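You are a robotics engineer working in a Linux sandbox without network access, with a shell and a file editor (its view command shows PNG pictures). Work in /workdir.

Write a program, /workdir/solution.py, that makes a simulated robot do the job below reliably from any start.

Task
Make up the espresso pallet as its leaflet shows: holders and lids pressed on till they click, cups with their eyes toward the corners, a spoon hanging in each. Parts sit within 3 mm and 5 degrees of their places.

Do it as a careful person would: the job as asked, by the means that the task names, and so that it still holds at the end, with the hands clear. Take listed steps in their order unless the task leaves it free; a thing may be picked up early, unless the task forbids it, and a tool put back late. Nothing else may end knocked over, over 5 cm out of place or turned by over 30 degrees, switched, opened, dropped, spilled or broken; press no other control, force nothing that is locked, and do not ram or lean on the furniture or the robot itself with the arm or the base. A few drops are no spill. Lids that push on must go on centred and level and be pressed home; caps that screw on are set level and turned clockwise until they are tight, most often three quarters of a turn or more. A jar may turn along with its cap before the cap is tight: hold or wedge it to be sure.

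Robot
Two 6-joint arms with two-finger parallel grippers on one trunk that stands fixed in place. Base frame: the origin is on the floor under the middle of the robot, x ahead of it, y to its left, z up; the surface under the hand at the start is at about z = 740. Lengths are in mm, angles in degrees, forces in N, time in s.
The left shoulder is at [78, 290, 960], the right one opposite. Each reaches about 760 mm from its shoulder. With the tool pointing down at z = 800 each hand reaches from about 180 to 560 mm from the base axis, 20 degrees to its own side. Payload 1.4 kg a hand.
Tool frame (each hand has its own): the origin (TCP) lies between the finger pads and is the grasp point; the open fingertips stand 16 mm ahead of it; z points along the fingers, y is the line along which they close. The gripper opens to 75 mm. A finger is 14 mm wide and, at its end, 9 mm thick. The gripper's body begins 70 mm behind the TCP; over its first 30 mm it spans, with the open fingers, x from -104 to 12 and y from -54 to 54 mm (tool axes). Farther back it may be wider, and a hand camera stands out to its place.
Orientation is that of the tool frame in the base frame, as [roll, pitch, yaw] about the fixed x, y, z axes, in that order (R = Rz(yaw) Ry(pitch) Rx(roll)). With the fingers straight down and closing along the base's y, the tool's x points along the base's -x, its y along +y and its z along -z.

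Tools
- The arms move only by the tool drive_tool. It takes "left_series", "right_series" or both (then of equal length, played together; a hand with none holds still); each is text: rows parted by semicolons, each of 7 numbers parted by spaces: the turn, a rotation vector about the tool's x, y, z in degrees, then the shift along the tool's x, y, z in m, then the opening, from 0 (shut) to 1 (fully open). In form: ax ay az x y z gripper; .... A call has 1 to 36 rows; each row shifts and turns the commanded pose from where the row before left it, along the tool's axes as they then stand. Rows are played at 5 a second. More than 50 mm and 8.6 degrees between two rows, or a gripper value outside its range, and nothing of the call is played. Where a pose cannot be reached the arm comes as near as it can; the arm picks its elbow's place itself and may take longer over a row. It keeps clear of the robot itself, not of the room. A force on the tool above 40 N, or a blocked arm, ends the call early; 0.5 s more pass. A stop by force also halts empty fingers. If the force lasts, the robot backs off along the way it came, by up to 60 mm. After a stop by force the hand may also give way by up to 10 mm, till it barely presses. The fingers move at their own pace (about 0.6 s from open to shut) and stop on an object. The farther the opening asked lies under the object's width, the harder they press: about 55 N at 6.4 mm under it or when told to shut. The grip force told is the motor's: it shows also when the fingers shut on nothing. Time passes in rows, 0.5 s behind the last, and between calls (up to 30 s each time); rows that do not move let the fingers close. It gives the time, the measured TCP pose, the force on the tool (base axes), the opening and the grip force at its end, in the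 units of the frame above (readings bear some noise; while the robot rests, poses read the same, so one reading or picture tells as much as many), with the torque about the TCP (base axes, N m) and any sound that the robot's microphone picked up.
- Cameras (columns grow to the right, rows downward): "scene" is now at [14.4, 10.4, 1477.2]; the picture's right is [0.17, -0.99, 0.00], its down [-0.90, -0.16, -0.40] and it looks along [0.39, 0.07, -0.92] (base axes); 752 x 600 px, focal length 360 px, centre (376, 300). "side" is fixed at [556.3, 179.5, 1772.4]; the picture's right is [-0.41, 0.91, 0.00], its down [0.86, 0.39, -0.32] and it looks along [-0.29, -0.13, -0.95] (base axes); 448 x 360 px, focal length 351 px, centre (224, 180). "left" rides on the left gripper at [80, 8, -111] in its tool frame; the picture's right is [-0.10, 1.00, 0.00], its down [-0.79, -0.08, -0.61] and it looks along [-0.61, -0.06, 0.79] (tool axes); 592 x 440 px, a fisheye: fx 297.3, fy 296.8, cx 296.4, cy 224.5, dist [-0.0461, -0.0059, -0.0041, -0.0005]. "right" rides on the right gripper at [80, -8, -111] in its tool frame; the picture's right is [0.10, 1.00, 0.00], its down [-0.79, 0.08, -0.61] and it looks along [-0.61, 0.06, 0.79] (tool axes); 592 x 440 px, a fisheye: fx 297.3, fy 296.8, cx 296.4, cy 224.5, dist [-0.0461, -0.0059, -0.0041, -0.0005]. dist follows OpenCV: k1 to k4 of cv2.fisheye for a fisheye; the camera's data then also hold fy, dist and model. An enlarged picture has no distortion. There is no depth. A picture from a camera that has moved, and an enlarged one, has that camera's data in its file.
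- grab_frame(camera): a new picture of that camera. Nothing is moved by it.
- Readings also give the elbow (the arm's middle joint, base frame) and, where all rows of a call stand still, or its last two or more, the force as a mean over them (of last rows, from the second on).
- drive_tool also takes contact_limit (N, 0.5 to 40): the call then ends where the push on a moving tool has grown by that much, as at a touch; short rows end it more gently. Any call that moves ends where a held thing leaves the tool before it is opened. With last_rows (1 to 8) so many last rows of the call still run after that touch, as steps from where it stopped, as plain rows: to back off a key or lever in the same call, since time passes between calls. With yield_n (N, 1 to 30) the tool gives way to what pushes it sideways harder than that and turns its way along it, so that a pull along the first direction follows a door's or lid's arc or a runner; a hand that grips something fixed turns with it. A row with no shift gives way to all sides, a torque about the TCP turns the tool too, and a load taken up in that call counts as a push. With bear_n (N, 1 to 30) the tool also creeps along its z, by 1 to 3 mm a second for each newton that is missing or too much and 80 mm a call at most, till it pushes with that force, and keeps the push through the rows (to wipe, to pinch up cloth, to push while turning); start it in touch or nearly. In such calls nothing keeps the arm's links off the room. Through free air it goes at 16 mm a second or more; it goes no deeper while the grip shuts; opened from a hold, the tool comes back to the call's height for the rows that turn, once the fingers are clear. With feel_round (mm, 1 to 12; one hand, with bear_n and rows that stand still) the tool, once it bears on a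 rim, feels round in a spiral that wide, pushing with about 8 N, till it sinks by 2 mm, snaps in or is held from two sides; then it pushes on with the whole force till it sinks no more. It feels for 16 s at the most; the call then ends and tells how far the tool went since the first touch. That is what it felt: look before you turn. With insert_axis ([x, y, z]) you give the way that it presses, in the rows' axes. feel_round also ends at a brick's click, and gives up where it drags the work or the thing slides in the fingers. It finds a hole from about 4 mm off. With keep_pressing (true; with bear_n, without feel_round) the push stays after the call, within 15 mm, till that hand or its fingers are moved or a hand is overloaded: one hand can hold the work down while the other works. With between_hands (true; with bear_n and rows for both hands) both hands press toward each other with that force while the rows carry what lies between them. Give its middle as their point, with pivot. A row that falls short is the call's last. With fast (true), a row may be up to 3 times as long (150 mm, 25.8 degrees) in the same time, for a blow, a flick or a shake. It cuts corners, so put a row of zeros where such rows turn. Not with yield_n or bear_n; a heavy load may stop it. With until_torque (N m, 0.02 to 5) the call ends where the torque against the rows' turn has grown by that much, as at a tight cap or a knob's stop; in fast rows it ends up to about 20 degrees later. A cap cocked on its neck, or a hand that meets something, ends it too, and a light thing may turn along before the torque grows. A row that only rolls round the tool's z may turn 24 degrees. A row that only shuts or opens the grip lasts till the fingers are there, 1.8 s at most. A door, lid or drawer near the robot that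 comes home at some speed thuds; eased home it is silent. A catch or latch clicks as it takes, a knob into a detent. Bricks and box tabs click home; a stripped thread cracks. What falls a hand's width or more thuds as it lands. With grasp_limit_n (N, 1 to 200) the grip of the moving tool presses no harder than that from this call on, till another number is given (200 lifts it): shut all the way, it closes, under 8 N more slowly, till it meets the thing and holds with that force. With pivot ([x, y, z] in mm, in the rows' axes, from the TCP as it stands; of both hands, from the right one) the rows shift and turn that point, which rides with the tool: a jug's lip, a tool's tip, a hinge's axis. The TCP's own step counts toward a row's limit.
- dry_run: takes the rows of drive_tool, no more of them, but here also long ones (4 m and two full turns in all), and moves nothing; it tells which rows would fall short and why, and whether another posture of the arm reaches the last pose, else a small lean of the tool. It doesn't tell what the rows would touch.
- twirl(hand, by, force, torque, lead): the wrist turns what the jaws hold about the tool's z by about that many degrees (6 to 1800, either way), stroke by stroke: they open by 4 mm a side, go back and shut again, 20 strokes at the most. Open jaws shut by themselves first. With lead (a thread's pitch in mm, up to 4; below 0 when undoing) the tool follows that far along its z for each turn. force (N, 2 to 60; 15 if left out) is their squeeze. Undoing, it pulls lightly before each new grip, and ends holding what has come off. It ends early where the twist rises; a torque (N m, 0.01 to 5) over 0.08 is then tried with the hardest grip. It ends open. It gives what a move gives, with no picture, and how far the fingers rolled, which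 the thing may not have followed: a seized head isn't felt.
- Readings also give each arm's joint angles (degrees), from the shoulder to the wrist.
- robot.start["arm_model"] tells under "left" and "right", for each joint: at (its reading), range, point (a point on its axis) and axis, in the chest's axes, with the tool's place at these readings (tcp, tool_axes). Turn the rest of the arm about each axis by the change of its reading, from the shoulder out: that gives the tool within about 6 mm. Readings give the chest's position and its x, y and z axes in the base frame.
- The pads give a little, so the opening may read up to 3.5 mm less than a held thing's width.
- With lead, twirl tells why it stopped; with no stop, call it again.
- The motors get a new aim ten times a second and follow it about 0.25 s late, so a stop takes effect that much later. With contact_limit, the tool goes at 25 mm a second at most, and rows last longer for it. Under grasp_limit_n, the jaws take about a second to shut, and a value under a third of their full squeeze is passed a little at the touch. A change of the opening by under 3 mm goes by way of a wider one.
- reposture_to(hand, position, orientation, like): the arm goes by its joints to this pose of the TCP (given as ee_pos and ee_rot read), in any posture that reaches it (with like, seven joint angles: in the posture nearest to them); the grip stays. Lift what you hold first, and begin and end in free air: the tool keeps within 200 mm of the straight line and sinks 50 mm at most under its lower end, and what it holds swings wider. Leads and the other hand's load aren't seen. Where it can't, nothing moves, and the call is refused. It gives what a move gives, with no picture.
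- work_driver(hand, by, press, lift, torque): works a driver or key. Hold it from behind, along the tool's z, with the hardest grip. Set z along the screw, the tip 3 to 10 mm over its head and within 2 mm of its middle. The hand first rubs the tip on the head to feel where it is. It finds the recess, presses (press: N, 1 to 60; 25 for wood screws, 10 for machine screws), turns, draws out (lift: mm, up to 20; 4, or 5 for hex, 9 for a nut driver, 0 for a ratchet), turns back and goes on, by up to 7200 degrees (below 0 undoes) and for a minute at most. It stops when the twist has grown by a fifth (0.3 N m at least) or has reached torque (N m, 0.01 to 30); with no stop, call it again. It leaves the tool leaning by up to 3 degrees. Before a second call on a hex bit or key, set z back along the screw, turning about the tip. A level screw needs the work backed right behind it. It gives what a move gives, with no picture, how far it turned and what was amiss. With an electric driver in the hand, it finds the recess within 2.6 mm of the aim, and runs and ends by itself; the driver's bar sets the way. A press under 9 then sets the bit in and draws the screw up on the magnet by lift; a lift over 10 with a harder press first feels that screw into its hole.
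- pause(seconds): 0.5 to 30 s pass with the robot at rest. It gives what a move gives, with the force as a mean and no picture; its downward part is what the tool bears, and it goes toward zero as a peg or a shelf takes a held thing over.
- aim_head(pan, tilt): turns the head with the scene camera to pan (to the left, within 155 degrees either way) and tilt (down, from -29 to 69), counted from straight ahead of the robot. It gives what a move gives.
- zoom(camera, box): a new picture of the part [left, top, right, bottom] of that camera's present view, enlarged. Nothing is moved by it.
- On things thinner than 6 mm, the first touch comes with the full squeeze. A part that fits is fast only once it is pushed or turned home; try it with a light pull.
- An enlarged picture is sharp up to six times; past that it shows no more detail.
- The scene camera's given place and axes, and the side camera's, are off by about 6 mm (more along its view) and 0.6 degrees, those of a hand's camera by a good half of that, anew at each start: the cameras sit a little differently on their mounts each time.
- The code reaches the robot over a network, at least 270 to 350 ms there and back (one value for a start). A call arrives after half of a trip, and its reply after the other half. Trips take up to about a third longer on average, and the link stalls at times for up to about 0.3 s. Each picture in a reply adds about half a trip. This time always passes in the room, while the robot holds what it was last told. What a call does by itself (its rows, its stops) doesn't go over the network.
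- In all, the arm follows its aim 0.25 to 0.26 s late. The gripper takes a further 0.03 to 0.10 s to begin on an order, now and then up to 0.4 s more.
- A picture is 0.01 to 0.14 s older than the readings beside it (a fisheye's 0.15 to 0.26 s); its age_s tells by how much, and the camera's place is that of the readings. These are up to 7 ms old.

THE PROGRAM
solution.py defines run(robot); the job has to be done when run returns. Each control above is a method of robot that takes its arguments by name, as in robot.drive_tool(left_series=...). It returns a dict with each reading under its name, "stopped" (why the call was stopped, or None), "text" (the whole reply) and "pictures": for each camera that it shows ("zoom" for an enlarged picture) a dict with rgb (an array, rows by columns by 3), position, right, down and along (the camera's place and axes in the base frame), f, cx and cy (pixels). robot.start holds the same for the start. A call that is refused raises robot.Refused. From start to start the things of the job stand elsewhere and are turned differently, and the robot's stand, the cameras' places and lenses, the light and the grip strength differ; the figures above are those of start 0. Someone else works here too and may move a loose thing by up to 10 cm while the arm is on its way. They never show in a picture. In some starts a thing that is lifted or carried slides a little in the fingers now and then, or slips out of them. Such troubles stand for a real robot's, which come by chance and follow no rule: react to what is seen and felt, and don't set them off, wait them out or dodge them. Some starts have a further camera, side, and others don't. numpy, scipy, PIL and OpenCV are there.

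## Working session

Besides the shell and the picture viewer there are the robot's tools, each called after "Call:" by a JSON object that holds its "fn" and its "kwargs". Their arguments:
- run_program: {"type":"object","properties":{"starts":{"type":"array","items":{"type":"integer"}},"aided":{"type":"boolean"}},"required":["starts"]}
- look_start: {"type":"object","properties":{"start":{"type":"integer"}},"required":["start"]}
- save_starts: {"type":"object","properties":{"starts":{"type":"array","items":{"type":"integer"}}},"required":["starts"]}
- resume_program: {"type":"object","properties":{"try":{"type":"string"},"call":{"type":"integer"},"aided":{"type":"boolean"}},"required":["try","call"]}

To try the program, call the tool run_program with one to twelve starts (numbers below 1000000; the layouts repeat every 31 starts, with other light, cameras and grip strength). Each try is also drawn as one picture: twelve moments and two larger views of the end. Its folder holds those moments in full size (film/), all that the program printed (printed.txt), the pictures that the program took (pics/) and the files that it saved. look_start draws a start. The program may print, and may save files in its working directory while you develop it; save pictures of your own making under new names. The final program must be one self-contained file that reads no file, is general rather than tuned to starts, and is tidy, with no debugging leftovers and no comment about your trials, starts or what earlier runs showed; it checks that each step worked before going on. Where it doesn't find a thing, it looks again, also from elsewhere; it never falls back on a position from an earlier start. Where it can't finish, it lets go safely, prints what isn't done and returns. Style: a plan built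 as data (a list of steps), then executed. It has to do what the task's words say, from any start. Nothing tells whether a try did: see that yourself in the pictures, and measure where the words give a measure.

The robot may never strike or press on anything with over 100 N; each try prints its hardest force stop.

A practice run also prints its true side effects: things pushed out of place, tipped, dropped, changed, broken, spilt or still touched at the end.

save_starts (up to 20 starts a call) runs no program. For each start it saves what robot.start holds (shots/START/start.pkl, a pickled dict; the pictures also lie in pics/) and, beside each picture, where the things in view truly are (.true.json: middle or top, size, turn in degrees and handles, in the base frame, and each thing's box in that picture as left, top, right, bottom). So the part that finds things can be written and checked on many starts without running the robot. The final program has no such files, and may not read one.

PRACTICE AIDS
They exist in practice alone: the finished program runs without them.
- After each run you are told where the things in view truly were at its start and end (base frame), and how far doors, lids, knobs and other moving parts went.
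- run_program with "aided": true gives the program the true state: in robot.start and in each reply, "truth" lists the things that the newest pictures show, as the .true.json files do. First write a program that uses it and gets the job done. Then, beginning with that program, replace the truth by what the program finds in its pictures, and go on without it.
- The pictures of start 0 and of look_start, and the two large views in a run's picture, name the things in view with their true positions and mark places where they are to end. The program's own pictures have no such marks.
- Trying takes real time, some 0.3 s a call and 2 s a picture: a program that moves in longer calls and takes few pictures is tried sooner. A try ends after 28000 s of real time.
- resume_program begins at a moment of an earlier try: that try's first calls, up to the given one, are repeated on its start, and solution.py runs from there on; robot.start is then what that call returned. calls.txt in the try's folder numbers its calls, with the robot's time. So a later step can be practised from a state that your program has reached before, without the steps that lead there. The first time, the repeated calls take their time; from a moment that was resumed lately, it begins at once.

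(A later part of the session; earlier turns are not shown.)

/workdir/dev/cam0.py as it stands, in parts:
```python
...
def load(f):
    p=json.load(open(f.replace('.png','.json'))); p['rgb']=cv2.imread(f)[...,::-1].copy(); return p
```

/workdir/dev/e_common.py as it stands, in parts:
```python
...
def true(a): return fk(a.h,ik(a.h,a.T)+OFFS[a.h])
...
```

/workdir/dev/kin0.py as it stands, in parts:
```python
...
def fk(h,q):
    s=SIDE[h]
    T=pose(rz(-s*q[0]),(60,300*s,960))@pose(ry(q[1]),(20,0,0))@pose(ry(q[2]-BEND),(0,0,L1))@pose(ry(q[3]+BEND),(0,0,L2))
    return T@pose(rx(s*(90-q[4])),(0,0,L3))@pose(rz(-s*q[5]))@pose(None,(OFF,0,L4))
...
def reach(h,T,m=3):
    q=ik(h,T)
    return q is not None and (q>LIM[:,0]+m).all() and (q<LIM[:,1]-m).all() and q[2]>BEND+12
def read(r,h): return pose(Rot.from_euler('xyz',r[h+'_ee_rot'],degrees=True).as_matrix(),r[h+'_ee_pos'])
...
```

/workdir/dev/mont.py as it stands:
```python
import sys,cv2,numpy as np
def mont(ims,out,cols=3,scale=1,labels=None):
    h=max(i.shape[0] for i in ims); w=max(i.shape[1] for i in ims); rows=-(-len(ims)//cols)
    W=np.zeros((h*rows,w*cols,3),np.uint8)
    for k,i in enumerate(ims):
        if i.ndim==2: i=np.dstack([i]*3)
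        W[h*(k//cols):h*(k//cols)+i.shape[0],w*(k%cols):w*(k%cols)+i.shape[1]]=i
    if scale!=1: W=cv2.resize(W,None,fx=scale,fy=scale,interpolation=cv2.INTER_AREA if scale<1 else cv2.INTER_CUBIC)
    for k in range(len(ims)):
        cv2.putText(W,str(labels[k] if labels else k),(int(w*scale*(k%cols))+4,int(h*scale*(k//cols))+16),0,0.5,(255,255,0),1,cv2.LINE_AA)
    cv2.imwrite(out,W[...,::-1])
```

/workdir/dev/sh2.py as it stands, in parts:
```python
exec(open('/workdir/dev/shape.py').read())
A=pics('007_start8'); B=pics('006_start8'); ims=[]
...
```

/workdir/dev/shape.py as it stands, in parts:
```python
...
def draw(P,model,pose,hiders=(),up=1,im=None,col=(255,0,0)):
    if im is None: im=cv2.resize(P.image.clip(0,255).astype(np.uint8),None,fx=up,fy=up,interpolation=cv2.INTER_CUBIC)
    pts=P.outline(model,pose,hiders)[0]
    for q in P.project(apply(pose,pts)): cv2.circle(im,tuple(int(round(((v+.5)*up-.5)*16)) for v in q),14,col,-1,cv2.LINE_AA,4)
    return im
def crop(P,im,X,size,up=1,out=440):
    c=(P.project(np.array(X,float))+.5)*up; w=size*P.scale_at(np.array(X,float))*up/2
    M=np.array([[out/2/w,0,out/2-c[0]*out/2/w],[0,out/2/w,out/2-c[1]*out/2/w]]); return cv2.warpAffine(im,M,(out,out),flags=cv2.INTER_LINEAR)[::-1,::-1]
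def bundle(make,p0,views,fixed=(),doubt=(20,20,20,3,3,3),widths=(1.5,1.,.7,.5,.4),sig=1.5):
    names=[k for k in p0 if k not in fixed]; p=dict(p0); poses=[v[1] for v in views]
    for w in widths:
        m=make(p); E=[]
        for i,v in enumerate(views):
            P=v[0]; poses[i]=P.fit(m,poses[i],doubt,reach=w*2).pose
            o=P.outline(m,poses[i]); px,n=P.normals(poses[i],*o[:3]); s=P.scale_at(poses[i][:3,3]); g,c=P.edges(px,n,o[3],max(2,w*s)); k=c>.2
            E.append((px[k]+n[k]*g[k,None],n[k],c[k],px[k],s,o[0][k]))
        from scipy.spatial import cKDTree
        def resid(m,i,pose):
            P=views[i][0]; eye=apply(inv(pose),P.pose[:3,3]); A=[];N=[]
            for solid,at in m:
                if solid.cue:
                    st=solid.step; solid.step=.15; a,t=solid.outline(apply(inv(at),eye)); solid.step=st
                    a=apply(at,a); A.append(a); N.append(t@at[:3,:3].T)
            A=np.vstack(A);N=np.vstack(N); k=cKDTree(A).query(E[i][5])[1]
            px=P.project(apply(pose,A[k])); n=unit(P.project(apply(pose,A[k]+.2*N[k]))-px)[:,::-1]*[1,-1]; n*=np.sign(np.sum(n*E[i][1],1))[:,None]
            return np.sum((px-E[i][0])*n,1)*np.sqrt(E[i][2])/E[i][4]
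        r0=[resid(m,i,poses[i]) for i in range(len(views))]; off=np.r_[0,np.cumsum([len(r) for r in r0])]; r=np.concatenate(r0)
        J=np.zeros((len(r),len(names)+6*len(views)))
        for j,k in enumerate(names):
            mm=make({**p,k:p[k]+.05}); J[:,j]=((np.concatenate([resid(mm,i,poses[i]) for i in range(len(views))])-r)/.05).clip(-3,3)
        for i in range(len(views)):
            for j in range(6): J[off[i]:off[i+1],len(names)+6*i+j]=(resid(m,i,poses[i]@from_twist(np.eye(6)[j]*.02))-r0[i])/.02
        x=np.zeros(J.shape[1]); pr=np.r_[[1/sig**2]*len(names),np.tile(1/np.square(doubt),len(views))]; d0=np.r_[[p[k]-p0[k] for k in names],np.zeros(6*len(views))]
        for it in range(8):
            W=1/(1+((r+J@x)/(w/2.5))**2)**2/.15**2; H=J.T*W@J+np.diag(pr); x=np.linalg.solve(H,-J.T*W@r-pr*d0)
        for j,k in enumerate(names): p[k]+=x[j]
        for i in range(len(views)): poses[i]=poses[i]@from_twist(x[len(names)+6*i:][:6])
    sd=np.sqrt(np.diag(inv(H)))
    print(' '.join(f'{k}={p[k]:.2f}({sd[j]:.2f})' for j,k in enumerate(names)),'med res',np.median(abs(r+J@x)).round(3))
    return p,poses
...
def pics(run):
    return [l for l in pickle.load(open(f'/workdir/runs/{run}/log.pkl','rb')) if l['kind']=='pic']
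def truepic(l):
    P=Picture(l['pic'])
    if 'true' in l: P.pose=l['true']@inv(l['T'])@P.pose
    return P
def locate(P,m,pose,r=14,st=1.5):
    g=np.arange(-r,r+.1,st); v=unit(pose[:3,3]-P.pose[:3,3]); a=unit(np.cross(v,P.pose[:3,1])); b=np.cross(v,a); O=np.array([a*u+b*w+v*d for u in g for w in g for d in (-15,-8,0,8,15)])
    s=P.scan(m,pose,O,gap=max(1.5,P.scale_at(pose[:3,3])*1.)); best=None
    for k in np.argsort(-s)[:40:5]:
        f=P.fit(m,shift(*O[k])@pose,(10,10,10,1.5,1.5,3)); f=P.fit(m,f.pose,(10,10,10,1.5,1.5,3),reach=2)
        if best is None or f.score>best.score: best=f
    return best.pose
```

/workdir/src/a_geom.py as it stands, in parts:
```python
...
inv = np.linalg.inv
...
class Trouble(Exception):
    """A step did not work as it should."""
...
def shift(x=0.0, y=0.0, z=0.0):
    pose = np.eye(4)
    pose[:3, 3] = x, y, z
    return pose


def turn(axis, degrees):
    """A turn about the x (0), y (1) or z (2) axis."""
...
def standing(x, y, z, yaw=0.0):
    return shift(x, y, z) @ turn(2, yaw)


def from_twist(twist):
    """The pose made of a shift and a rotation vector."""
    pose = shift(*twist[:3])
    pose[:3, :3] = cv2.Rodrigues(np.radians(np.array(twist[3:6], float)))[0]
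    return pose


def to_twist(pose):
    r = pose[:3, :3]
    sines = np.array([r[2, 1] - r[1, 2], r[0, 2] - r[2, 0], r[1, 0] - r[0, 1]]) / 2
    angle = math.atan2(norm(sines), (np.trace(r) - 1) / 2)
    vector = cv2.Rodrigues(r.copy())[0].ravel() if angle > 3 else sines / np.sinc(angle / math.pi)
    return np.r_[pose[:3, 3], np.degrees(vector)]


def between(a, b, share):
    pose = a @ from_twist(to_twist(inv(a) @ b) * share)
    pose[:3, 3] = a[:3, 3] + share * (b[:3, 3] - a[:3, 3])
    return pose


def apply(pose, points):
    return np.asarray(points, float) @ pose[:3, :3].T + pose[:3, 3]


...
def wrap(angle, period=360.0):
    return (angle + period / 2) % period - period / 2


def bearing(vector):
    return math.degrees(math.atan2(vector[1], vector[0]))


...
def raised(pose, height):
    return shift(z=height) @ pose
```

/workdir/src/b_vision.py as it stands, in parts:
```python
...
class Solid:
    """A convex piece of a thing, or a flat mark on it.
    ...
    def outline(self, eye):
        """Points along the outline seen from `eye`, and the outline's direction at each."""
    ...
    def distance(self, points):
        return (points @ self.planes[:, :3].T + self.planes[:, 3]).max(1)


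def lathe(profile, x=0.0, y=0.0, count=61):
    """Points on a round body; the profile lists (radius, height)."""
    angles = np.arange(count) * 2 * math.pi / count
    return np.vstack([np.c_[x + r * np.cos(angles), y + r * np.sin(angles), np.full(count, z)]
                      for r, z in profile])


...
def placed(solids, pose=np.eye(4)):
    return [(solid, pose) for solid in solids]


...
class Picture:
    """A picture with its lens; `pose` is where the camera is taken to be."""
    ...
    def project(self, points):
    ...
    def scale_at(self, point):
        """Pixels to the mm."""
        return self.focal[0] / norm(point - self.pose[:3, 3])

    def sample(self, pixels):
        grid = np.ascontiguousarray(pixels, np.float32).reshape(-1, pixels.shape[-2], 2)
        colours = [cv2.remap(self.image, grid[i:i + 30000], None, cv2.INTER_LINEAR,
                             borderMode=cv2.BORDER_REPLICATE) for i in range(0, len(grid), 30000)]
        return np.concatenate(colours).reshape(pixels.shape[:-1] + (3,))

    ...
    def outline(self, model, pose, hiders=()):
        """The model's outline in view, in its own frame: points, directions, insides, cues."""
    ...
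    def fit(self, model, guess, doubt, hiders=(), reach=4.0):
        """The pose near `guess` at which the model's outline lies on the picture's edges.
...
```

View /workdir/pics/m1.png

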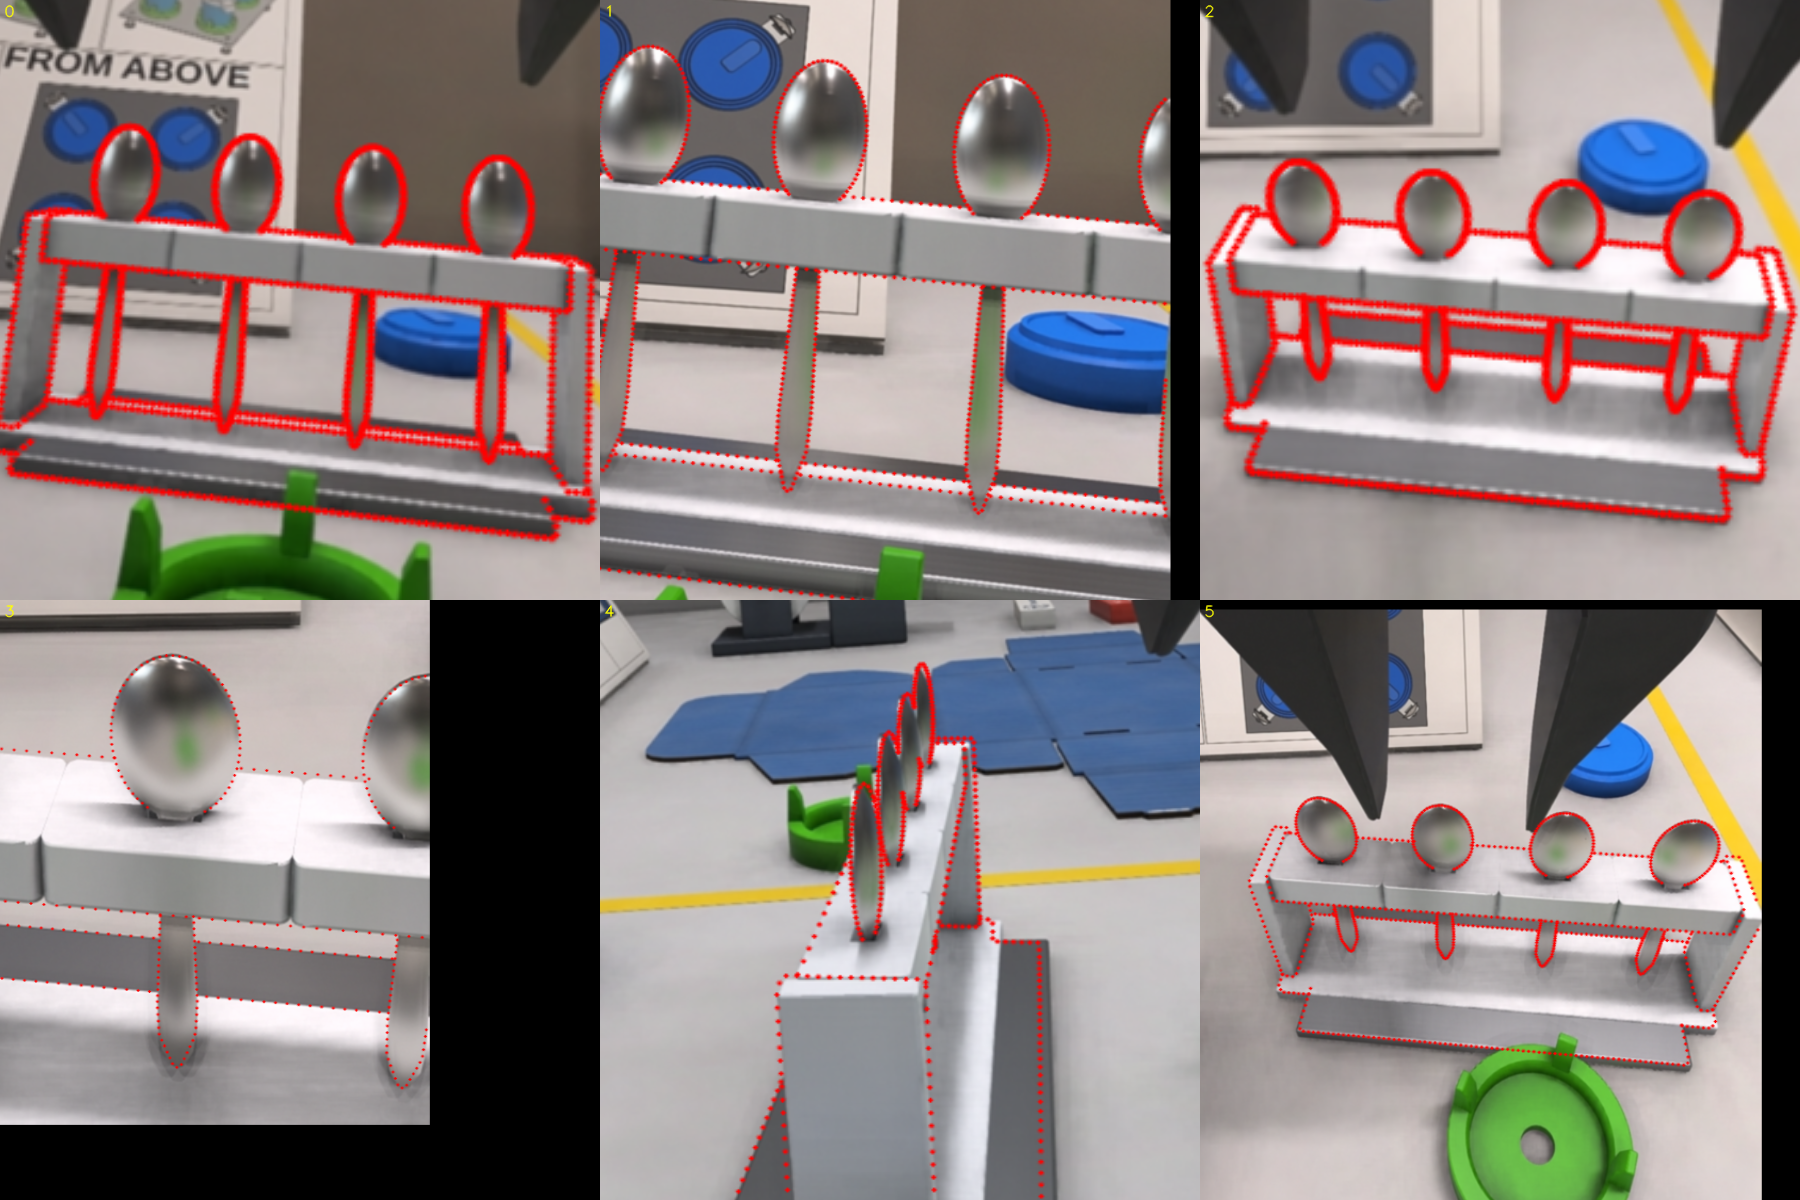

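```bash
cd /workdir && python3 - <<'E'
s=open('dev/shape.py').read()
s=s.replace("m=make(p); E=[]","ms=mk(p); E=[]").replace("P=v[0]; poses[i]=P.fit(m,","P=v[0]; m=ms[i]; poses[i]=P.fit(m,")
s=s.replace("    for w in widths:","    mk=lambda p:[make(p,*v[2:]) for v in views] if len(views[0])>2 else [make(p)]*len(views)\n    for w in widths:")
s=s.replace("r0=[resid(m,i,","r0=[resid(ms[i],i,").replace("mm=make({","mm=mk({").replace("resid(mm,i,","resid(mm[i],i,").replace("=(resid(m,i,poses[i]@","=(resid(ms[i],i,poses[i]@")
s=s.replace("poses[i]=P.fit(m,poses[i],doubt,reach=w*2).pose","poses[i]=P.fit(m,poses[i],dbs[i],reach=w*2).pose").replace("    for w in widths:","    dbs=doubt if np.ndim(doubt)==2 else [doubt]*len(views)\n    for w in widths:").replace("np.tile(1/np.square(doubt),len(views))","1/np.square(dbs).ravel()")
open('dev/shape.py','w').write(s)
E
cat > dev/sh3.py <<'E'
exec(open('/workdir/dev/shape.py').read())
import cam0
A=pics('007_start8'); B=pics('006_start8'); ims=[]
def fing(p,w):
    S=[]
    for s in (1,-1):
        ring=lambda xa,xb,t,tb,z: np.array([[xb,0,z],[xb,t,z],[xa,0,z],[xa,tb,z]])*[1,s,1]+[0,s*(w/2+p['g']),0]
        r0,r1,r2=ring(p['a0'],p['b0'],p['t0'],p['t0'],16),ring(p['a1'],p['b1'],p['t1'],p['t1'],2),ring(p['a2'],p['b2'],p['t2'],p['t2'],-15)
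        r3=ring(p['a3'],p['b3'],p['t3'],p['t3'],-40)
        S+=[Solid(np.r_[r0,r1],'dark','f',1),Solid(np.r_[r1,r2],'dark','f',1),Solid(np.r_[r2,r3],'dark','f',2),Solid(np.r_[r3,ring(-85,10,17,17,-72)],None,'f')]
    return placed(S)
p0=dict(g=0,a0=-6.5,b0=6.5,t0=2.5,a1=-16,b1=7,t1=5,a2=-30,b2=7.5,t2=10,a3=-55,b3=8.5,t3=20)
V=[];D=[]
for i in (11,14,20):
    P=Picture(B[i]['pic']); P.pose=inv(B[i]['T'])@P.pose; V.append((P,np.eye(4),B[i]['w'])); D.append((4,4,4,.1,.1,.1))
for i in (5,6,24,25):
    P=truepic(B[i]); P.pose=inv(B[i]['other'])@P.pose; V.append((P,np.eye(4),57.2 if i<10 else 0)); D.append((10,10,10,1.5,1.5,1.5))
for s in range(12):
    d=pickle.load(open(f'shots/{s}/start.pkl','rb'))
    for h in ('left','right'):
        P=Picture(d['pictures'][h]); P.pose=inv(kin0.read(d,h))@P.pose; V.append((P,np.eye(4),d[h+'_grip_width'])); D.append((4,4,4,.1,.1,.1))
V=[(P,locate(P,fing(p0,w),T,9 if d[0]<5 else 15,1.5),w) for (P,T,w),d in zip(V,D)]
V=[(P,shift(*T[:3,3]) if d[0]<5 else T,w) for (P,T,w),d in zip(V,D)]
keep=[i for i,(P,T,w) in enumerate(V) if i<7 or P.fit(fing(p0,w),T,D[i]).score>.45]; print(keep)
V=[V[i] for i in keep]; D=[D[i] for i in keep]
p,T=bundle(fing,p0,V,['b0'],D,widths=(3,2,1.5,1,.7,.5),sig=3)
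O=np.array([t[:3,3] for t in T]); print(O[:3],O[7:].mean(0),O[7:].std(0))
ims+=[crop(v[0],draw(v[0],fing(p,v[2]),t),t[:3,3]+[0,0,-10],120,out=440) for v,t in list(zip(V,T))[:8]]
mont(ims,'/workdir/pics/m1.png',4)
# pixel-centre convention: a zoom against its plain picture
for a,b in ((0,1),(10,11),(19,20),(13,14)):
    P,Z=Picture(B[a]['pic']),Picture(B[b]['pic']); Z.pose=P.pose=np.eye(4)
    u=np.stack(np.meshgrid(np.arange(20,570.),np.arange(20,570.)),-1); X=np.dstack([(u-Z.centre)/Z.focal,np.ones(u.shape[:2])])
    W=P.sample(P.project(X)).mean(-1); G=cv2.GaussianBlur(Z.image[20:570,20:570].mean(-1),(0,0),1.5)
    for mode in (cv2.MOTION_AFFINE,):
        M=cv2.findTransformECC(G,W,np.eye(2,3,dtype='f'),mode)[1]; print(Z.focal,Z.centre,'shift at middle (zoom px)',M@[275,275,1]-275,'scale',M[0,0],M[1,1])
E
time python3 dev/sh3.py
```

```text
[0, 1, 2, 3, 4, 5, 6, 7, 8, 9, 10, 11, 12, 13, 14, 15, 16, 17, 18, 19, 20, 21, 22, 23, 24, 25, 26, 27, 28, 29, 30]
g=-0.53(0.02) a0=-4.16(0.06) t0=2.80(0.02) a1=-16.19(0.04) b1=7.27(0.03) t1=4.60(0.02) a2=-27.17(0.05) b2=8.75(0.03) t2=6.80(0.02) a3=-43.33(0.07) b3=9.50(0.06) t3=16.65(0.06) med res 0.063
[[-0.35  1.29  3.09]
 [-6.12  1.62 10.61]
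 [-0.05 -0.06  1.02]] [-0.35 -0.17 -1.23] [2.9  2.   3.27]
[533.4 533.4] [306.1 457.9] shift at middle (zoom px) [-0.    0.13] scale 1.0008993 0.99813086
[588.5 588.5] [289.4 423.5] shift at middle (zoom px) [ 0.21 -2.87] scale 0.9976583 1.0025523
[545.2 545.2] [282.6 454. ] shift at middle (zoom px) [ 0.31 -0.  ] scale 0.9995613 0.9989183
[450.9 450.9] [290.3 309.4] shift at middle (zoom px) [-0.33 -0.09] scale 1.0007012 1.0004576
real	1m23.155s
user	1m22.842s
sys	0m0.911s
```

View /workdir/pics/m1.png

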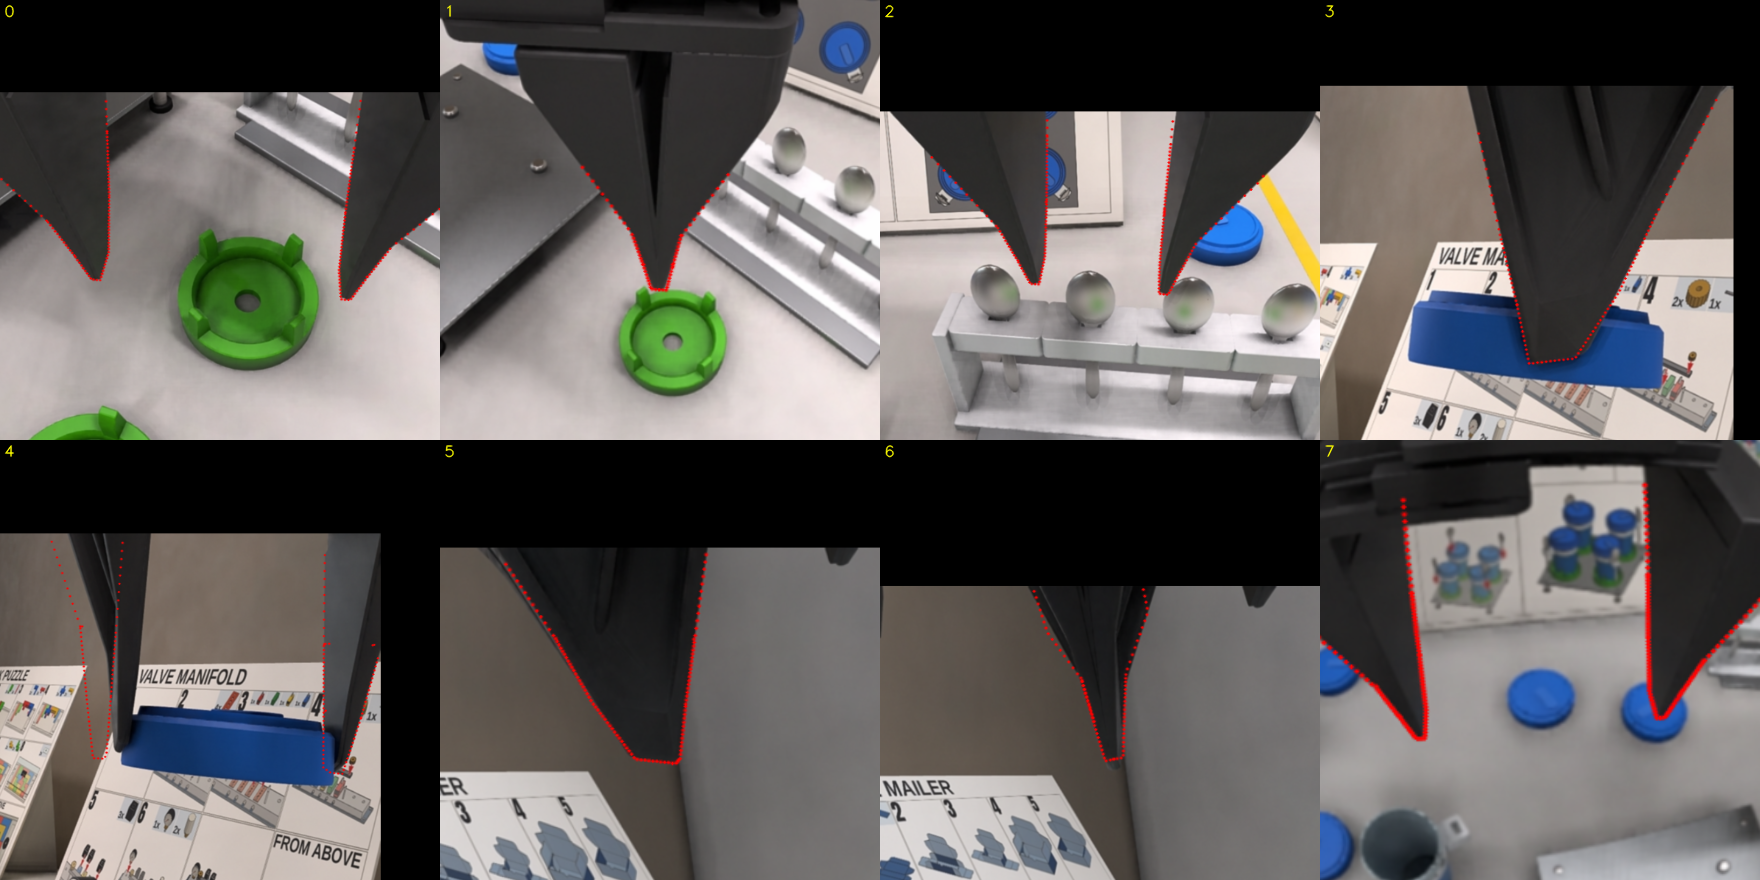

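```bash
cd /workdir/src && cat > c_parts.py <<'E'
# ---------------------------------------------------------------- the parts' shapes
# A part's frame lies in the middle of its underside, x toward its eye or tab. A spoon's
# lies in the middle of its bowl, x across the bowl's flat. The plate's lies on its top.

TABLE = 740.0
PLATE_TOP = TABLE + 25.0
STUD = 43.0                         # from the plate's middle lines
HOLDER_FLOOR = 4.0
LID_SEAT = 68.0                     # a lid's lower edge over the cup's foot
EYE = shift(36.2, 0, 63.8)          # the mouth of the slot, in the cup's frame
HANG = 13.0                         # a hanging bowl's middle over the slot's mouth
SPOON_TIP = 67.5                    # under the bowl's middle
RACK_SLOTS = [shift(0, y, 62.0 + HANG) for y in (-57, -19, 19, 57)]
SIGNS = list(itertools.product((1, -1), repeat=2))

HOLDER_RING = placed([Solid(lathe([(28.3, 0), (28.3, 11.2)]), 'green', 'holder')])
PRONG = Solid(np.r_[box((22, 28.3), (-2.9, 2.9), (11,)), box((22.5,), (-2.9, 2.9), (19.8,)),
                    box((24.8, 27), (-2.9, 2.9), (24.6,))], 'green', 'holder', 1.5)
PRONGS = [(PRONG, turn(2, 90 * k)) for k in range(4)]

CUP_BODY = placed([
    Solid(lathe([(19.4, 3), (23.5, 52.7)]), 'blue'),
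    Solid(lathe([(24.45, 52.7), (25.4, 63.8)]), 'any', step=3),
    Solid(lathe([(24.4, 63.8), (25.5, 78)]), 'any', step=3),
    Solid(lathe([(23.9, 78.1)]), 'dark', flat=True)])
CUP_EYE = placed([
    Solid(np.r_[box((22, 40.8), (-7.8, 7.8), (52, 63.8)), box((41.8,), (-6.8, 6.8), (52, 63.8))],
          'any', step=1.2),
    Solid(box((33.9, 38.5), (-4.7, 4.7), (63.9,)), 'dark', step=0.8, flat=True)])

LID_BODY = placed([Solid(lathe([(29, 0), (29, 11), (27.5, 12.3)]), 'blue', 'lid'),
                   Solid(lathe([(25.6, 11), (25.6, 14.5)]), 'blue', 'lid')])
LID_TAB = placed([Solid(np.r_[lathe([(2, 15.3)], 0, 3.5, 9), lathe([(2, 15.3)], 0, -3.5, 9),
                              lathe([(5.5, 15.3)], 16, 0, 21)], 'light', step=1, flat=True)])

BOWL = Solid(np.vstack([lathe([(math.cos(a), math.sin(a))], count=16)
                        for a in np.linspace(-1.45, 1.45, 19)]) * [2.5, 9.9, 15.1],
             'any', 'spoon', 1.2)
HANDLE = Solid(np.vstack([box((-0.8, 0.8), (-w, w), (z,)) for w, z in
                          ((1.8, -14), (3.2, -54), (2.9, -61), (0.6, -SPOON_TIP))]),
               'any', 'spoon', 1.2)

RACK_FRAME = placed([
    Solid(box((-10.5, 10.5), (-76, 76), (50, 62)), 'any', step=5),
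    Solid(box((-16, 16), (-82, 82), (0, 5.5)), 'any', step=5),
    Solid(box((-31, 31), (-70, 70), (0, 3.5)), 'dark', step=5),
    *(Solid(box((-12, 12), (76 * s, 81.5 * s), (5.5, 62)), 'any', step=5) for s in (1, -1))])

PLATE_SHEET = placed([Solid(box((-85, 85), (-85, 85), (-2.5, 0)), 'any', step=4)])
STUD_HEAD = Solid(lathe([(5, 0), (5, 4), (3.5, 6)], count=24), 'any', step=1.5)
SCREW_HEAD = Solid(lathe([(3.5, 0), (3.3, 1.5)], count=16), 'any', step=2)
PLATE_HEADS = [(head, shift(i * at, j * at)) for i, j in SIGNS
               for head, at in ((STUD_HEAD, STUD), (SCREW_HEAD, 73))]


@dataclass
class Kind:
    """What parts of one sort have in common."""
    name: str
    body: list                      # the pieces that show where it is
    marks: list                     # the pieces that show how it is turned
    period: float                   # the turn after which it looks the same
    bulk: list                      # plain shapes round it, to keep clear of
    middle: float = 0.0             # the height to look at
    width: float = 0.0              # across the grip

    @property
    def model(self):
        return self.body + self.marks


HOLDER = Kind('holder', HOLDER_RING, PRONGS, 90,
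              placed([Solid(lathe([(28.5, 0), (28.5, 25)], count=20))]), 8, 56.6)
CUP = Kind('cup', CUP_BODY, CUP_EYE, 360,
           placed([Solid(lathe([(19.5, 0), (25.6, 60), (25.6, 78)], count=20)), CUP_EYE[0][0]]),
           50, 51)
LID = Kind('lid', LID_BODY, LID_TAB, 360,
           placed([Solid(lathe([(29, 0), (29, 12), (25.6, 15.5)], count=20))]), 8, 58)
SPOON = Kind('spoon', placed([BOWL, HANDLE]), [], 180, placed([BOWL, HANDLE]), -20, 20)
RACK = Kind('rack', RACK_FRAME, [], 180, RACK_FRAME, 45)
PLATE = Kind('plate', PLATE_SHEET + PLATE_HEADS, [], 90,
             placed([Solid(box((-85, 85), (-85, 85), (-25, 0)))]) + PLATE_HEADS[::2])


@dataclass(eq=False)
class Part:
    kind: Kind
    pose: np.ndarray
    base: 'Part' = None             # what it sits on, if not on the table
    done: bool = False

    @property
    def middle(self):
        return apply(self.pose, [0, 0, self.kind.middle])

    def pieces(self, solids, frame=np.eye(4)):
        """The solids as they lie in the given frame."""
        pose = inv(frame) @ self.pose
        return [(solid, pose @ at) for solid, at in solids]


def clearance(points, solids, enough=25.0):
    """The least distance from the points to the solids and to the table."""
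    least = min(enough, points[:, 2].min() - TABLE)
    for solid, at in solids:
        near = points[norm(points - apply(at, solid.middle), axis=1) < solid.radius + enough]
        if len(near):
            least = min(least, solid.distance((near - at[:3, 3]) @ at[:3, :3]).min())
    return least


E
cat > d_arm.py <<'E'
# ---------------------------------------------------------------- the arms

SIDES = {'left': 1, 'right': -1}
SHOULDER = np.array([60.0, 300.0, 960.0])
UPPER_ARM, FOREARM, BEND, WRIST = 264.0, 252.24, 13.76, 74.0
WRIST_TO_TCP = np.array([44.2, 0.0, 166.3])
JOINT_RANGES = np.array([[-148, 173], [-88, 118], [BEND + 9, 175], [-88, 88], [2, 178], [-118, 118]])
DOWN = np.diag([-1.0, 1.0, -1.0, 1.0])
CAMERA_AT = np.array([80.0, 0.0, -111.0])
FULL_OPENING = 75.0
FINGER = [(16, -4.5, 6.5, 2.6), (2, -16.2, 7.3, 4.4), (-15, -27.2, 8.7, 6.8),
          (-40, -44, 9.5, 16.6), (-72, -80, 11, 24)]            # z, least x, most x, thickness
PALM = Solid(box((-104, 12), (-58, 58), (-105, -68)))


def finger_pieces(side):
    rings = [box((x0, x1), (-0.4 * side, (t - 0.4) * side), (z,)) for z, x0, x1, t in FINGER]
    return [Solid(np.r_[a, b], 'dark' if a[0, 2] > -20 else None, 'finger', 1.5)
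            for a, b in zip(rings, rings[1:])]


FINGERS = {side: finger_pieces(side) for side in (1, -1)}
FINGER_SKIN = np.vstack([
    box(np.linspace(min(-7, np.interp(-z, [-16, 15, 72], [-4.5, -30, -85])), 7 + (16 - z) / 18, 6),
        (0, np.interp(-z, [-16, 15, 72], [8, 9, 22])), (z,)) for z in np.arange(16, -72, -7.0)])
HAND_SKIN = np.vstack([
    box(np.linspace(-104, 12, 9), np.linspace(-56, 56, 9), (-70, -100)),
    lathe([(45, z) for z in range(-120, -260, -25)], -44, 0, 14),
    CAMERA_AT + box((-20, 0, 20), (-26, -9, 9, 26), (-25, -5, 15)),
    box((25, 45), (-15, 15), (-115, -140))])


def hand_model(opening):
    return [(solid, shift(y=side * opening / 2)) for side in FINGERS for solid in FINGERS[side]] \
        + placed([PALM])


def hand_skin(opening):
    """Points all over the hand, in the tool's frame."""
    finger = FINGER_SKIN + [0, opening / 2, 0]
    return np.vstack([finger, finger * [1, -1, 1], HAND_SKIN])


def hand_pose(point, heading=0.0, pitch=0.0):
    """Fingers down, the camera looking toward `heading`; `pitch` points the fingers ahead."""
    return standing(*point, heading) @ turn(1, -pitch) @ DOWN


def forward(side, q):
    return (standing(*SHOULDER * [1, side, 1], -side * q[0]) @ shift(x=20) @ turn(1, q[1])
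            @ shift(z=UPPER_ARM) @ turn(1, q[2] - BEND) @ shift(z=FOREARM) @ turn(1, q[3] + BEND)
            @ shift(z=WRIST) @ turn(0, side * (90 - q[4])) @ turn(2, -side * q[5])
            @ shift(*WRIST_TO_TCP))


def inverse(side, pose):
    """The joint angles for a pose of the tool; the elbow is straight where it is too far."""
    x, y, z = pose[:3, 3] - pose[:3, :3] @ WRIST_TO_TCP - SHOULDER * [1, side, 1]
    swing = math.atan2(y, x)
    ahead = math.cos(swing) * pose[0, :3] + math.sin(swing) * pose[1, :3]
    aside = math.cos(swing) * pose[1, :3] - math.sin(swing) * pose[0, :3]
    dip = math.atan2(ahead[2], pose[2, 2]) % (2 * math.pi)
    out, up = math.hypot(x, y) - 20 - WRIST * math.sin(dip), z - WRIST * math.cos(dip)
    cosine = (out ** 2 + up ** 2 - UPPER_ARM ** 2 - FOREARM ** 2) / (2 * UPPER_ARM * FOREARM)
    elbow = math.acos(max(-1, min(1, cosine)))
    shoulder = math.atan2(out, up) - math.atan2(FOREARM * math.sin(elbow),
                                                UPPER_ARM + FOREARM * math.cos(elbow))
    return np.degrees([-side * swing, shoulder, elbow, dip - shoulder - elbow,
                       side * math.asin(max(-1, min(1, aside[2]))),
                       -side * math.atan2(aside[0], aside[1])]) + [0, 0, BEND, -BEND, 90, 0]


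def joint_room(q):
    return np.minimum(q - JOINT_RANGES[:, 0], JOINT_RANGES[:, 1] - q).min()


class Arm:
    """One arm. Poses are true ones: the readings are put right by what calibration found."""

    def __init__(self, robot, name):
        self.robot, self.name, self.side = robot, name, SIDES[name]
        self.errors = np.zeros(12)          # joint offsets, shift of the base, turn of the camera
        self.take(robot.start)
        self.aim = self.read
        self.opening = self.width
        self.lens = Picture(robot.start['pictures'][name])
        self.given_mount = inv(self.read) @ self.lens.pose
        self.mount_shift = np.zeros(3)
        self.load, self.grip = None, None   # the held part, and its pose in the tool's frame

    def take(self, reply):
        roll, pitch, yaw = reply[self.name + '_ee_rot']
        self.read = standing(*reply[self.name + '_ee_pos'], yaw) @ turn(1, pitch) @ turn(0, roll)
        self.width = reply[self.name + '_grip_width']
        self.reply = reply

    def corrected(self, read, errors):
        nominal = inverse(self.side, read)
        return (shift(*errors[6:9]) @ forward(self.side, nominal + errors[:6])
                @ inv(forward(self.side, nominal)) @ read)

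    def mount(self, errors):
        return shift(*self.mount_shift) @ self.given_mount @ from_twist([0, 0, 0, *errors[9:]])

    @property
    def pose(self):
        return self.corrected(self.read, self.errors)

    def joints(self, pose):
        return inverse(self.side, shift(*-self.errors[6:9]) @ pose) - self.errors[:6]

    def as_read(self, pose):
        guess = forward(self.side, self.joints(pose))
        return guess @ inv(self.corrected(guess, self.errors)) @ pose

    def pose_of(self, q):
        return shift(*self.errors[6:9]) @ forward(self.side, q + self.errors[:6])

    def room(self, pose):
        """Degrees left to the nearest end of a joint; below 0 the pose is out of reach."""
        q = self.joints(pose)
        return min(joint_room(q), q[2] + self.errors[2] - JOINT_RANGES[2, 0])

    def series(self, aims, mm, degrees):
        """The rows that lead through the aims."""
        rows, last = [], self.aim
        for aim in aims:
            whole, start = to_twist(inv(last) @ aim), last
            count = max(1, math.ceil(max(norm(whole[:3]) / mm, norm(whole[3:]) / degrees)))
            for i in range(1, count + 1):
                then = between(start, aim, i / count)
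                step, last = to_twist(inv(last) @ then), then
                numbers = [*step[3:], *step[:3] / 1000, min(1, self.opening / FULL_OPENING)]
                rows.append(' '.join(f'{number:.6f}' for number in numbers))
        return rows

    def drive(self, aims, mm=45.0, degrees=8.0, **options):
        """Plays a motion. Returns why it ended early, or None."""
        rows = self.series(aims, mm, degrees)
        self.aim = aims[-1]
        for i in range(0, len(rows), 36):
            self.take(self.robot.drive_tool(
                **{self.name + '_series': ';'.join(rows[i:i + 36])}, **options))
            reason = self.reply['stopped'] or ('out of reach' in self.reply['text'] and 'no reach')
            if reason or 'bear_n' in options:
                self.aim = self.read
            if reason:
                return reason
        return None

    def follow(self, poses, mm=45.0, degrees=8.0):
        """Goes through free air and comes to rest."""
        aims = [self.as_read(pose) for pose in poses]
        reason = self.drive(aims + aims[-1:], mm, degrees)
        if reason:
            raise Trouble(f'the {self.name} arm was stopped: {reason}')

    def aim_for(self, pose):
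        """The aim that brings the tool to a pose near by, given how it now trails."""
        return self.as_read(pose) @ inv(self.read) @ self.aim

    def settle(self, pose, within=1.0, tries=3, mm=12.0):
        """Goes to a pose near by, and makes up for what the soft joints leave undone."""
        for _ in range(tries):
            miss = to_twist(inv(self.pose) @ pose)
            if norm(miss[:3]) < within and norm(miss[3:]) < within:
                break
            reason = self.drive([self.aim_for(pose)] * 2, mm, 4.0)
            if reason:
                raise Trouble(f'the {self.name} arm was stopped: {reason}')

    def set_opening(self, opening, **options):
        self.opening = opening
        return self.drive([self.aim], **options)

    def hiders(self):
        """The hand, as it stands in the camera's way."""
        pose = self.pose
        return [(solid, pose @ at) for solid, at in hand_model(self.width)]

    def look(self, points=None, size=0.0):
        """A picture of the hand's camera: all of it, or enlarged round the points."""
        if points is None:
            data = self.robot.grab_frame(camera=self.name)['pictures'][self.name]
        else:
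            self.lens.pose = self.pose @ self.mount(self.errors)
            data = self.robot.zoom(camera=self.name,
                                   box=frame_round(self.lens, points, size))['pictures']['zoom']
        picture = Picture(data)
        self.read = picture.pose @ inv(self.given_mount)
        picture.pose = self.pose @ self.mount(self.errors)
        return picture


def frame_round(picture, points, size):
    """The square of the picture that shows the points with `size` mm to spare."""
    points = np.atleast_2d(points)
    pixels = picture.project(points)
    half = np.ptp(pixels, axis=0).max() / 2 + size * picture.scale_at(points.mean(0))
    half = np.clip(half, 50, picture.size.min() / 2)
    middle = np.clip((pixels.min(0) + pixels.max(0)) / 2, half, picture.size - half)
    return [int(value) for value in (*(middle - half), *(middle + half))]


E
cat > ../dev/lib.py <<'E'
import sys,pickle,glob,json,time; sys.path.insert(0,'/workdir/dev')
from mont import mont
for _f in sorted(glob.glob('/workdir/src/[a-z]_*.py')): exec(compile(open(_f).read(),_f,'exec'))
np.set_printoptions(precision=2,suppress=True,linewidth=170)
def draw(P,model,pose,hiders=(),up=1,im=None,col=(255,0,0),rad=14):
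    if im is None: im=cv2.resize(P.image.clip(0,255).astype(np.uint8),None,fx=up,fy=up,interpolation=cv2.INTER_CUBIC)
    pts=P.outline(model,pose,hiders)[0]
    for q in P.project(apply(pose,pts)): cv2.circle(im,tuple(int(round(((v+.5)*up-.5)*16)) for v in q),rad,col,-1,cv2.LINE_AA,4)
    return im
def crop(P,im,X,size,up=1,out=440,flip=True):
    c=(P.project(np.array(X,float))+.5)*up; w=size*P.scale_at(np.array(X,float))*up/2
    M=np.array([[out/2/w,0,out/2-c[0]*out/2/w],[0,out/2/w,out/2-c[1]*out/2/w]]); im=cv2.warpAffine(im,M,(out,out),flags=cv2.INTER_LINEAR)
    return im[::-1,::-1] if flip else im
class Fake:
    def __init__(s,n): s.start=pickle.load(open(f'/workdir/shots/{n}/start.pkl','rb'))
def truth(n):
    seen={}
    for f in glob.glob(f'/workdir/shots/{n}/pics/*.true.json'):
        for t in json.load(open(f))['things']: seen[(t['name'],tuple(t['centre']))]=t
    return list(seen.values())
def loadpic(f):
    p=json.load(open(f.replace('.png','.json'))); p['rgb']=cv2.imread(f)[...,::-1].copy(); return Picture(p)
E
cat > ../dev/pl1.py <<'E'
exec(open('/workdir/dev/lib.py').read())
import kin0
q=np.array([20,30,70,50,70,40.])
for h,s in SIDES.items(): print(abs(forward(s,q)-kin0.fk(h,q)).max(),inverse(s,forward(s,q)))
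for n in range(12):
    F=Fake(n); arms=[Arm(F,h) for h in SIDES]; tr=truth(n)
    pl=[t for t in tr if 'plate' in t['name']][0]; P=standing(*pl['centre'][:2],765,wrap(pl['yaw']+10,90)-10)
    sp=[standing(*t['centre'][:2],815,t['yaw']) for t in tr if 'spoon' in t['name']]
    cups=[P@standing(i*43,j*43,4,bearing([i,j])) for i,j in SIGNS]
    obs=[(s,c@a) for c in cups for s,a in CUP.bulk]+[(s,c@shift(z=68)@a) for c in cups for s,a in LID.bulk]
    def ok(a,T,h,p,lift,drop,obs):
        G=T@hand_pose((0,0,0),h,p)@shift(z=-10)
        if min(a.room(raised(G,drop)),a.room(raised(G,lift)))<3: return False
        return clearance(apply(raised(G,drop),hand_skin(26 if h%180==0 else 12)),obs)>2
    def rng(a,T,hs,lift,drop,obs):
        o=[]
        for h in hs:
            v=[p for p in range(-20,61,5) if ok(a,T,h,p,lift,drop,obs)]
            if v: o.append(f"{'b' if h%180==0 else 'a'}{h}:{v[0]}..{v[-1]}")
        return ' '.join(o)
    print('start',n,'rack R:',[rng(arms[1],T,(0,90,180,270),62,0,[]) for T in (sp[0],sp[-1])])
    for c,nm in zip(cups,('FL','FR','NL','NR')):
        T=c@EYE@shift(z=13); print('   ',nm,'R:',rng(arms[1],T,(0,90,180,270),65,22,obs),'| L:',rng(arms[0],T,(0,90,180,270),65,22,obs))
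E
python3 ../dev/pl1.py
```

```text
5.684341886080802e-14 [20. 30. 70. 50. 70. 40.]
5.684341886080802e-14 [20. 30. 70. 50. 70. 40.]
start 0 rack R: ['b180:5..60 a270:5..60', 'a90:-20..10 b180:-5..60 a270:-15..60']
    FL R: b0:10..50 a90:20..60 a270:-20..-5 | L: b0:-20..45 b180:-20..40 a270:-15..60
    FR R: b0:-20..50 a90:-5..60 b180:-20..50 | L: b0:-5..50 a90:-20..30 a270:-20..60
    NL R: b0:-5..50 b180:-20..5 a270:0..60 | L: a90:-20..55 b180:-20..55 a270:-20..15
    NR R: a90:-20..20 b180:-15..60 a270:-20..60 | L: b0:-20..50 a90:-15..60 b180:-20..0
start 1 rack R: ['a90:-20..10 b180:10..60 a270:0..60', 'a90:-20..40 b180:5..60 a270:-20..35']
    FL R: b0:40..50 | L: b0:5..50 b180:-20..-5 a270:5..60
    FR R: a90:20..60 | L: b0:15..50 a90:30..60 a270:-20..-15
    NL R: a270:25..60 | L: a90:-20..10 b180:-15..60 a270:-20..60
    NR R: a90:-20..25 b180:0..60 a270:-20..60 | L: b0:-20..40 a90:-5..60 b180:-20..60
start 2 rack R: ['b180:35..60', 'b180:25..60']
    FL R: b0:45..50 | L: b0:0..50 b180:-20..0 a270:5..60
    FR R: a90:25..60 | L: b0:15..50 a90:25..60 a270:-20..-10
    NL R: a270:25..60 | L: a90:-20..15 b180:-15..60 a270:-20..60
    NR R: a90:-20..25 b180:5..60 a270:-20..50 | L: b0:-20..45 a90:-5..60 b180:-20..55
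start 3 rack R: ['b180:25..60 a270:30..60', 'a90:-20..5 b180:10..60 a270:5..60']
    FL R: b0:30..50 | L: b0:-20..50 b180:-20..10 a270:-10..60
    FR R: b0:-20..15 a90:10..60 b180:-5..20 | L: b0:0..50 a90:-20..60 a270:-20..35
    NL R: b0:25..50 b180:-20..-10 a270:20..60 | L: a90:-20..25 b180:-20..50 a270:-20..50
    NR R: a90:-20..25 b180:-5..60 a270:-20..60 | L: b0:-20..50 a90:-15..60 b180:-20..35
start 4 rack R: ['b180:45..60', 'b180:35..60']
    FL R:  | L: b0:0..50 b180:-20..-15 a270:0..60
    FR R: a90:35..60 | L: b0:10..50 a90:10..60 a270:-20..0
    NL R: a270:40..60 | L: a90:-20..0 b180:-20..60 a270:-20..60
    NR R: b180:15..60 | L: b0:-20..35 a90:-10..60 b180:-20..60
start 5 rack R: ['b0:-20..15 b180:-10..60 a270:0..60', 'b0:-20..5 b180:-20..60 a270:-20..60']
    FL R: b0:30..50 a90:45..60 | L: b0:30..50 a270:45..60
    FR R: b0:-20..5 a90:0..60 b180:-5..60 | L: b0:30..50 a90:30..60
    NL R: b0:30..50 a270:30..60 | L: b0:-20..5 b180:-5..60 a270:0..60
    NR R: b180:-5..60 a270:-5..60 | L: a90:-5..60 b180:-5..60
start 6 rack R: ['b180:30..60 a270:35..60', 'a90:-20..0 b180:10..60 a270:10..60']
    FL R: b0:40..50 | L: b0:-10..50 b180:-20..0 a270:0..60
    FR R: a90:15..60 | L: b0:10..50 a90:5..60 a270:-20..5
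    NL R: b0:50..50 a270:25..60 | L: a90:-20..15 b180:-20..60 a270:-20..60
    NR R: a90:-20..25 b180:0..60 a270:-20..60 | L: b0:-20..45 a90:-10..60 b180:-20..50
start 7 rack R: ['a90:-20..5 b180:10..60 a270:10..60', 'a90:-15..30 b180:10..60 a270:-20..20']
    FL R: b0:35..50 | L: b0:-20..50 b180:-20..10 a270:-15..60
    FR R: b0:-20..0 a90:10..60 | L: b0:0..50 a90:-20..60 a270:-20..35
    NL R: b0:30..50 b180:-20..-15 a270:20..60 | L: a90:-20..20 b180:-20..50 a270:-20..50
    NR R: a90:-20..25 b180:-5..60 a270:-20..60 | L: b0:-20..50 a90:-15..60 b180:-20..35
start 8 rack R: ['a90:-20..-20 b180:10..60 a270:10..60', 'a90:-20..15 b180:0..60 a270:-10..60']
    FL R: b0:35..50 | L: b0:0..50 b180:-20..10 a270:5..60
    FR R: a90:15..60 | L: b0:15..50
    NL R: a270:15..60 | L: a90:-20..30 b180:-15..60 a270:-20..60
    NR R: a90:-20..45 b180:0..60 a270:-20..50 | L: b0:-20..50 a90:0..60 b180:-20..40
start 9 rack R: ['a90:-20..-10 b180:10..60 a270:10..60', 'a90:-20..20 b180:0..60 a270:-15..60']
    FL R: b0:30..50 | L: b0:-20..50 b180:-20..10 a270:-15..60
    FR R: b0:-20..20 a90:5..60 b180:-15..60 | L: b0:0..50 a90:-20..60 a270:-20..35
    NL R: b0:20..50 b180:-20..-5 a270:15..60 | L: a90:-20..20 b180:-20..50 a270:-20..50
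    NR R: a90:-20..10 b180:-5..60 a270:-20..60 | L: b0:-20..50 a90:-15..60 b180:-20..35
start 10 rack R: ['b180:40..60', 'b180:30..60']
    FL R: b0:30..50 | L: b0:0..50 b180:-20..5 a270:5..60
    FR R: a90:10..60 b180:-15..0 | L: b0:15..50 a90:35..60 a270:-20..-20
    NL R: b0:25..50 b180:-20..-10 a270:15..60 | L: a90:-20..20 b180:-15..60 a270:-20..60
    NR R: a90:-20..35 b180:-5..60 a270:-20..60 | L: b0:-20..45 a90:-5..60 b180:-20..50
start 11 rack R: ['b180:25..60', 'b180:20..60']
    FL R: b0:45..50 | L: b0:0..50 b180:-20..10 a270:5..60
    FR R: a90:25..60 | L: b0:15..50
    NL R: a270:25..60 | L: a90:-20..25 b180:-15..60 a270:-20..60
    NR R: a90:-20..40 b180:5..60 a270:-20..40 | L: b0:-20..50 a90:0..60 b180:-20..45
```

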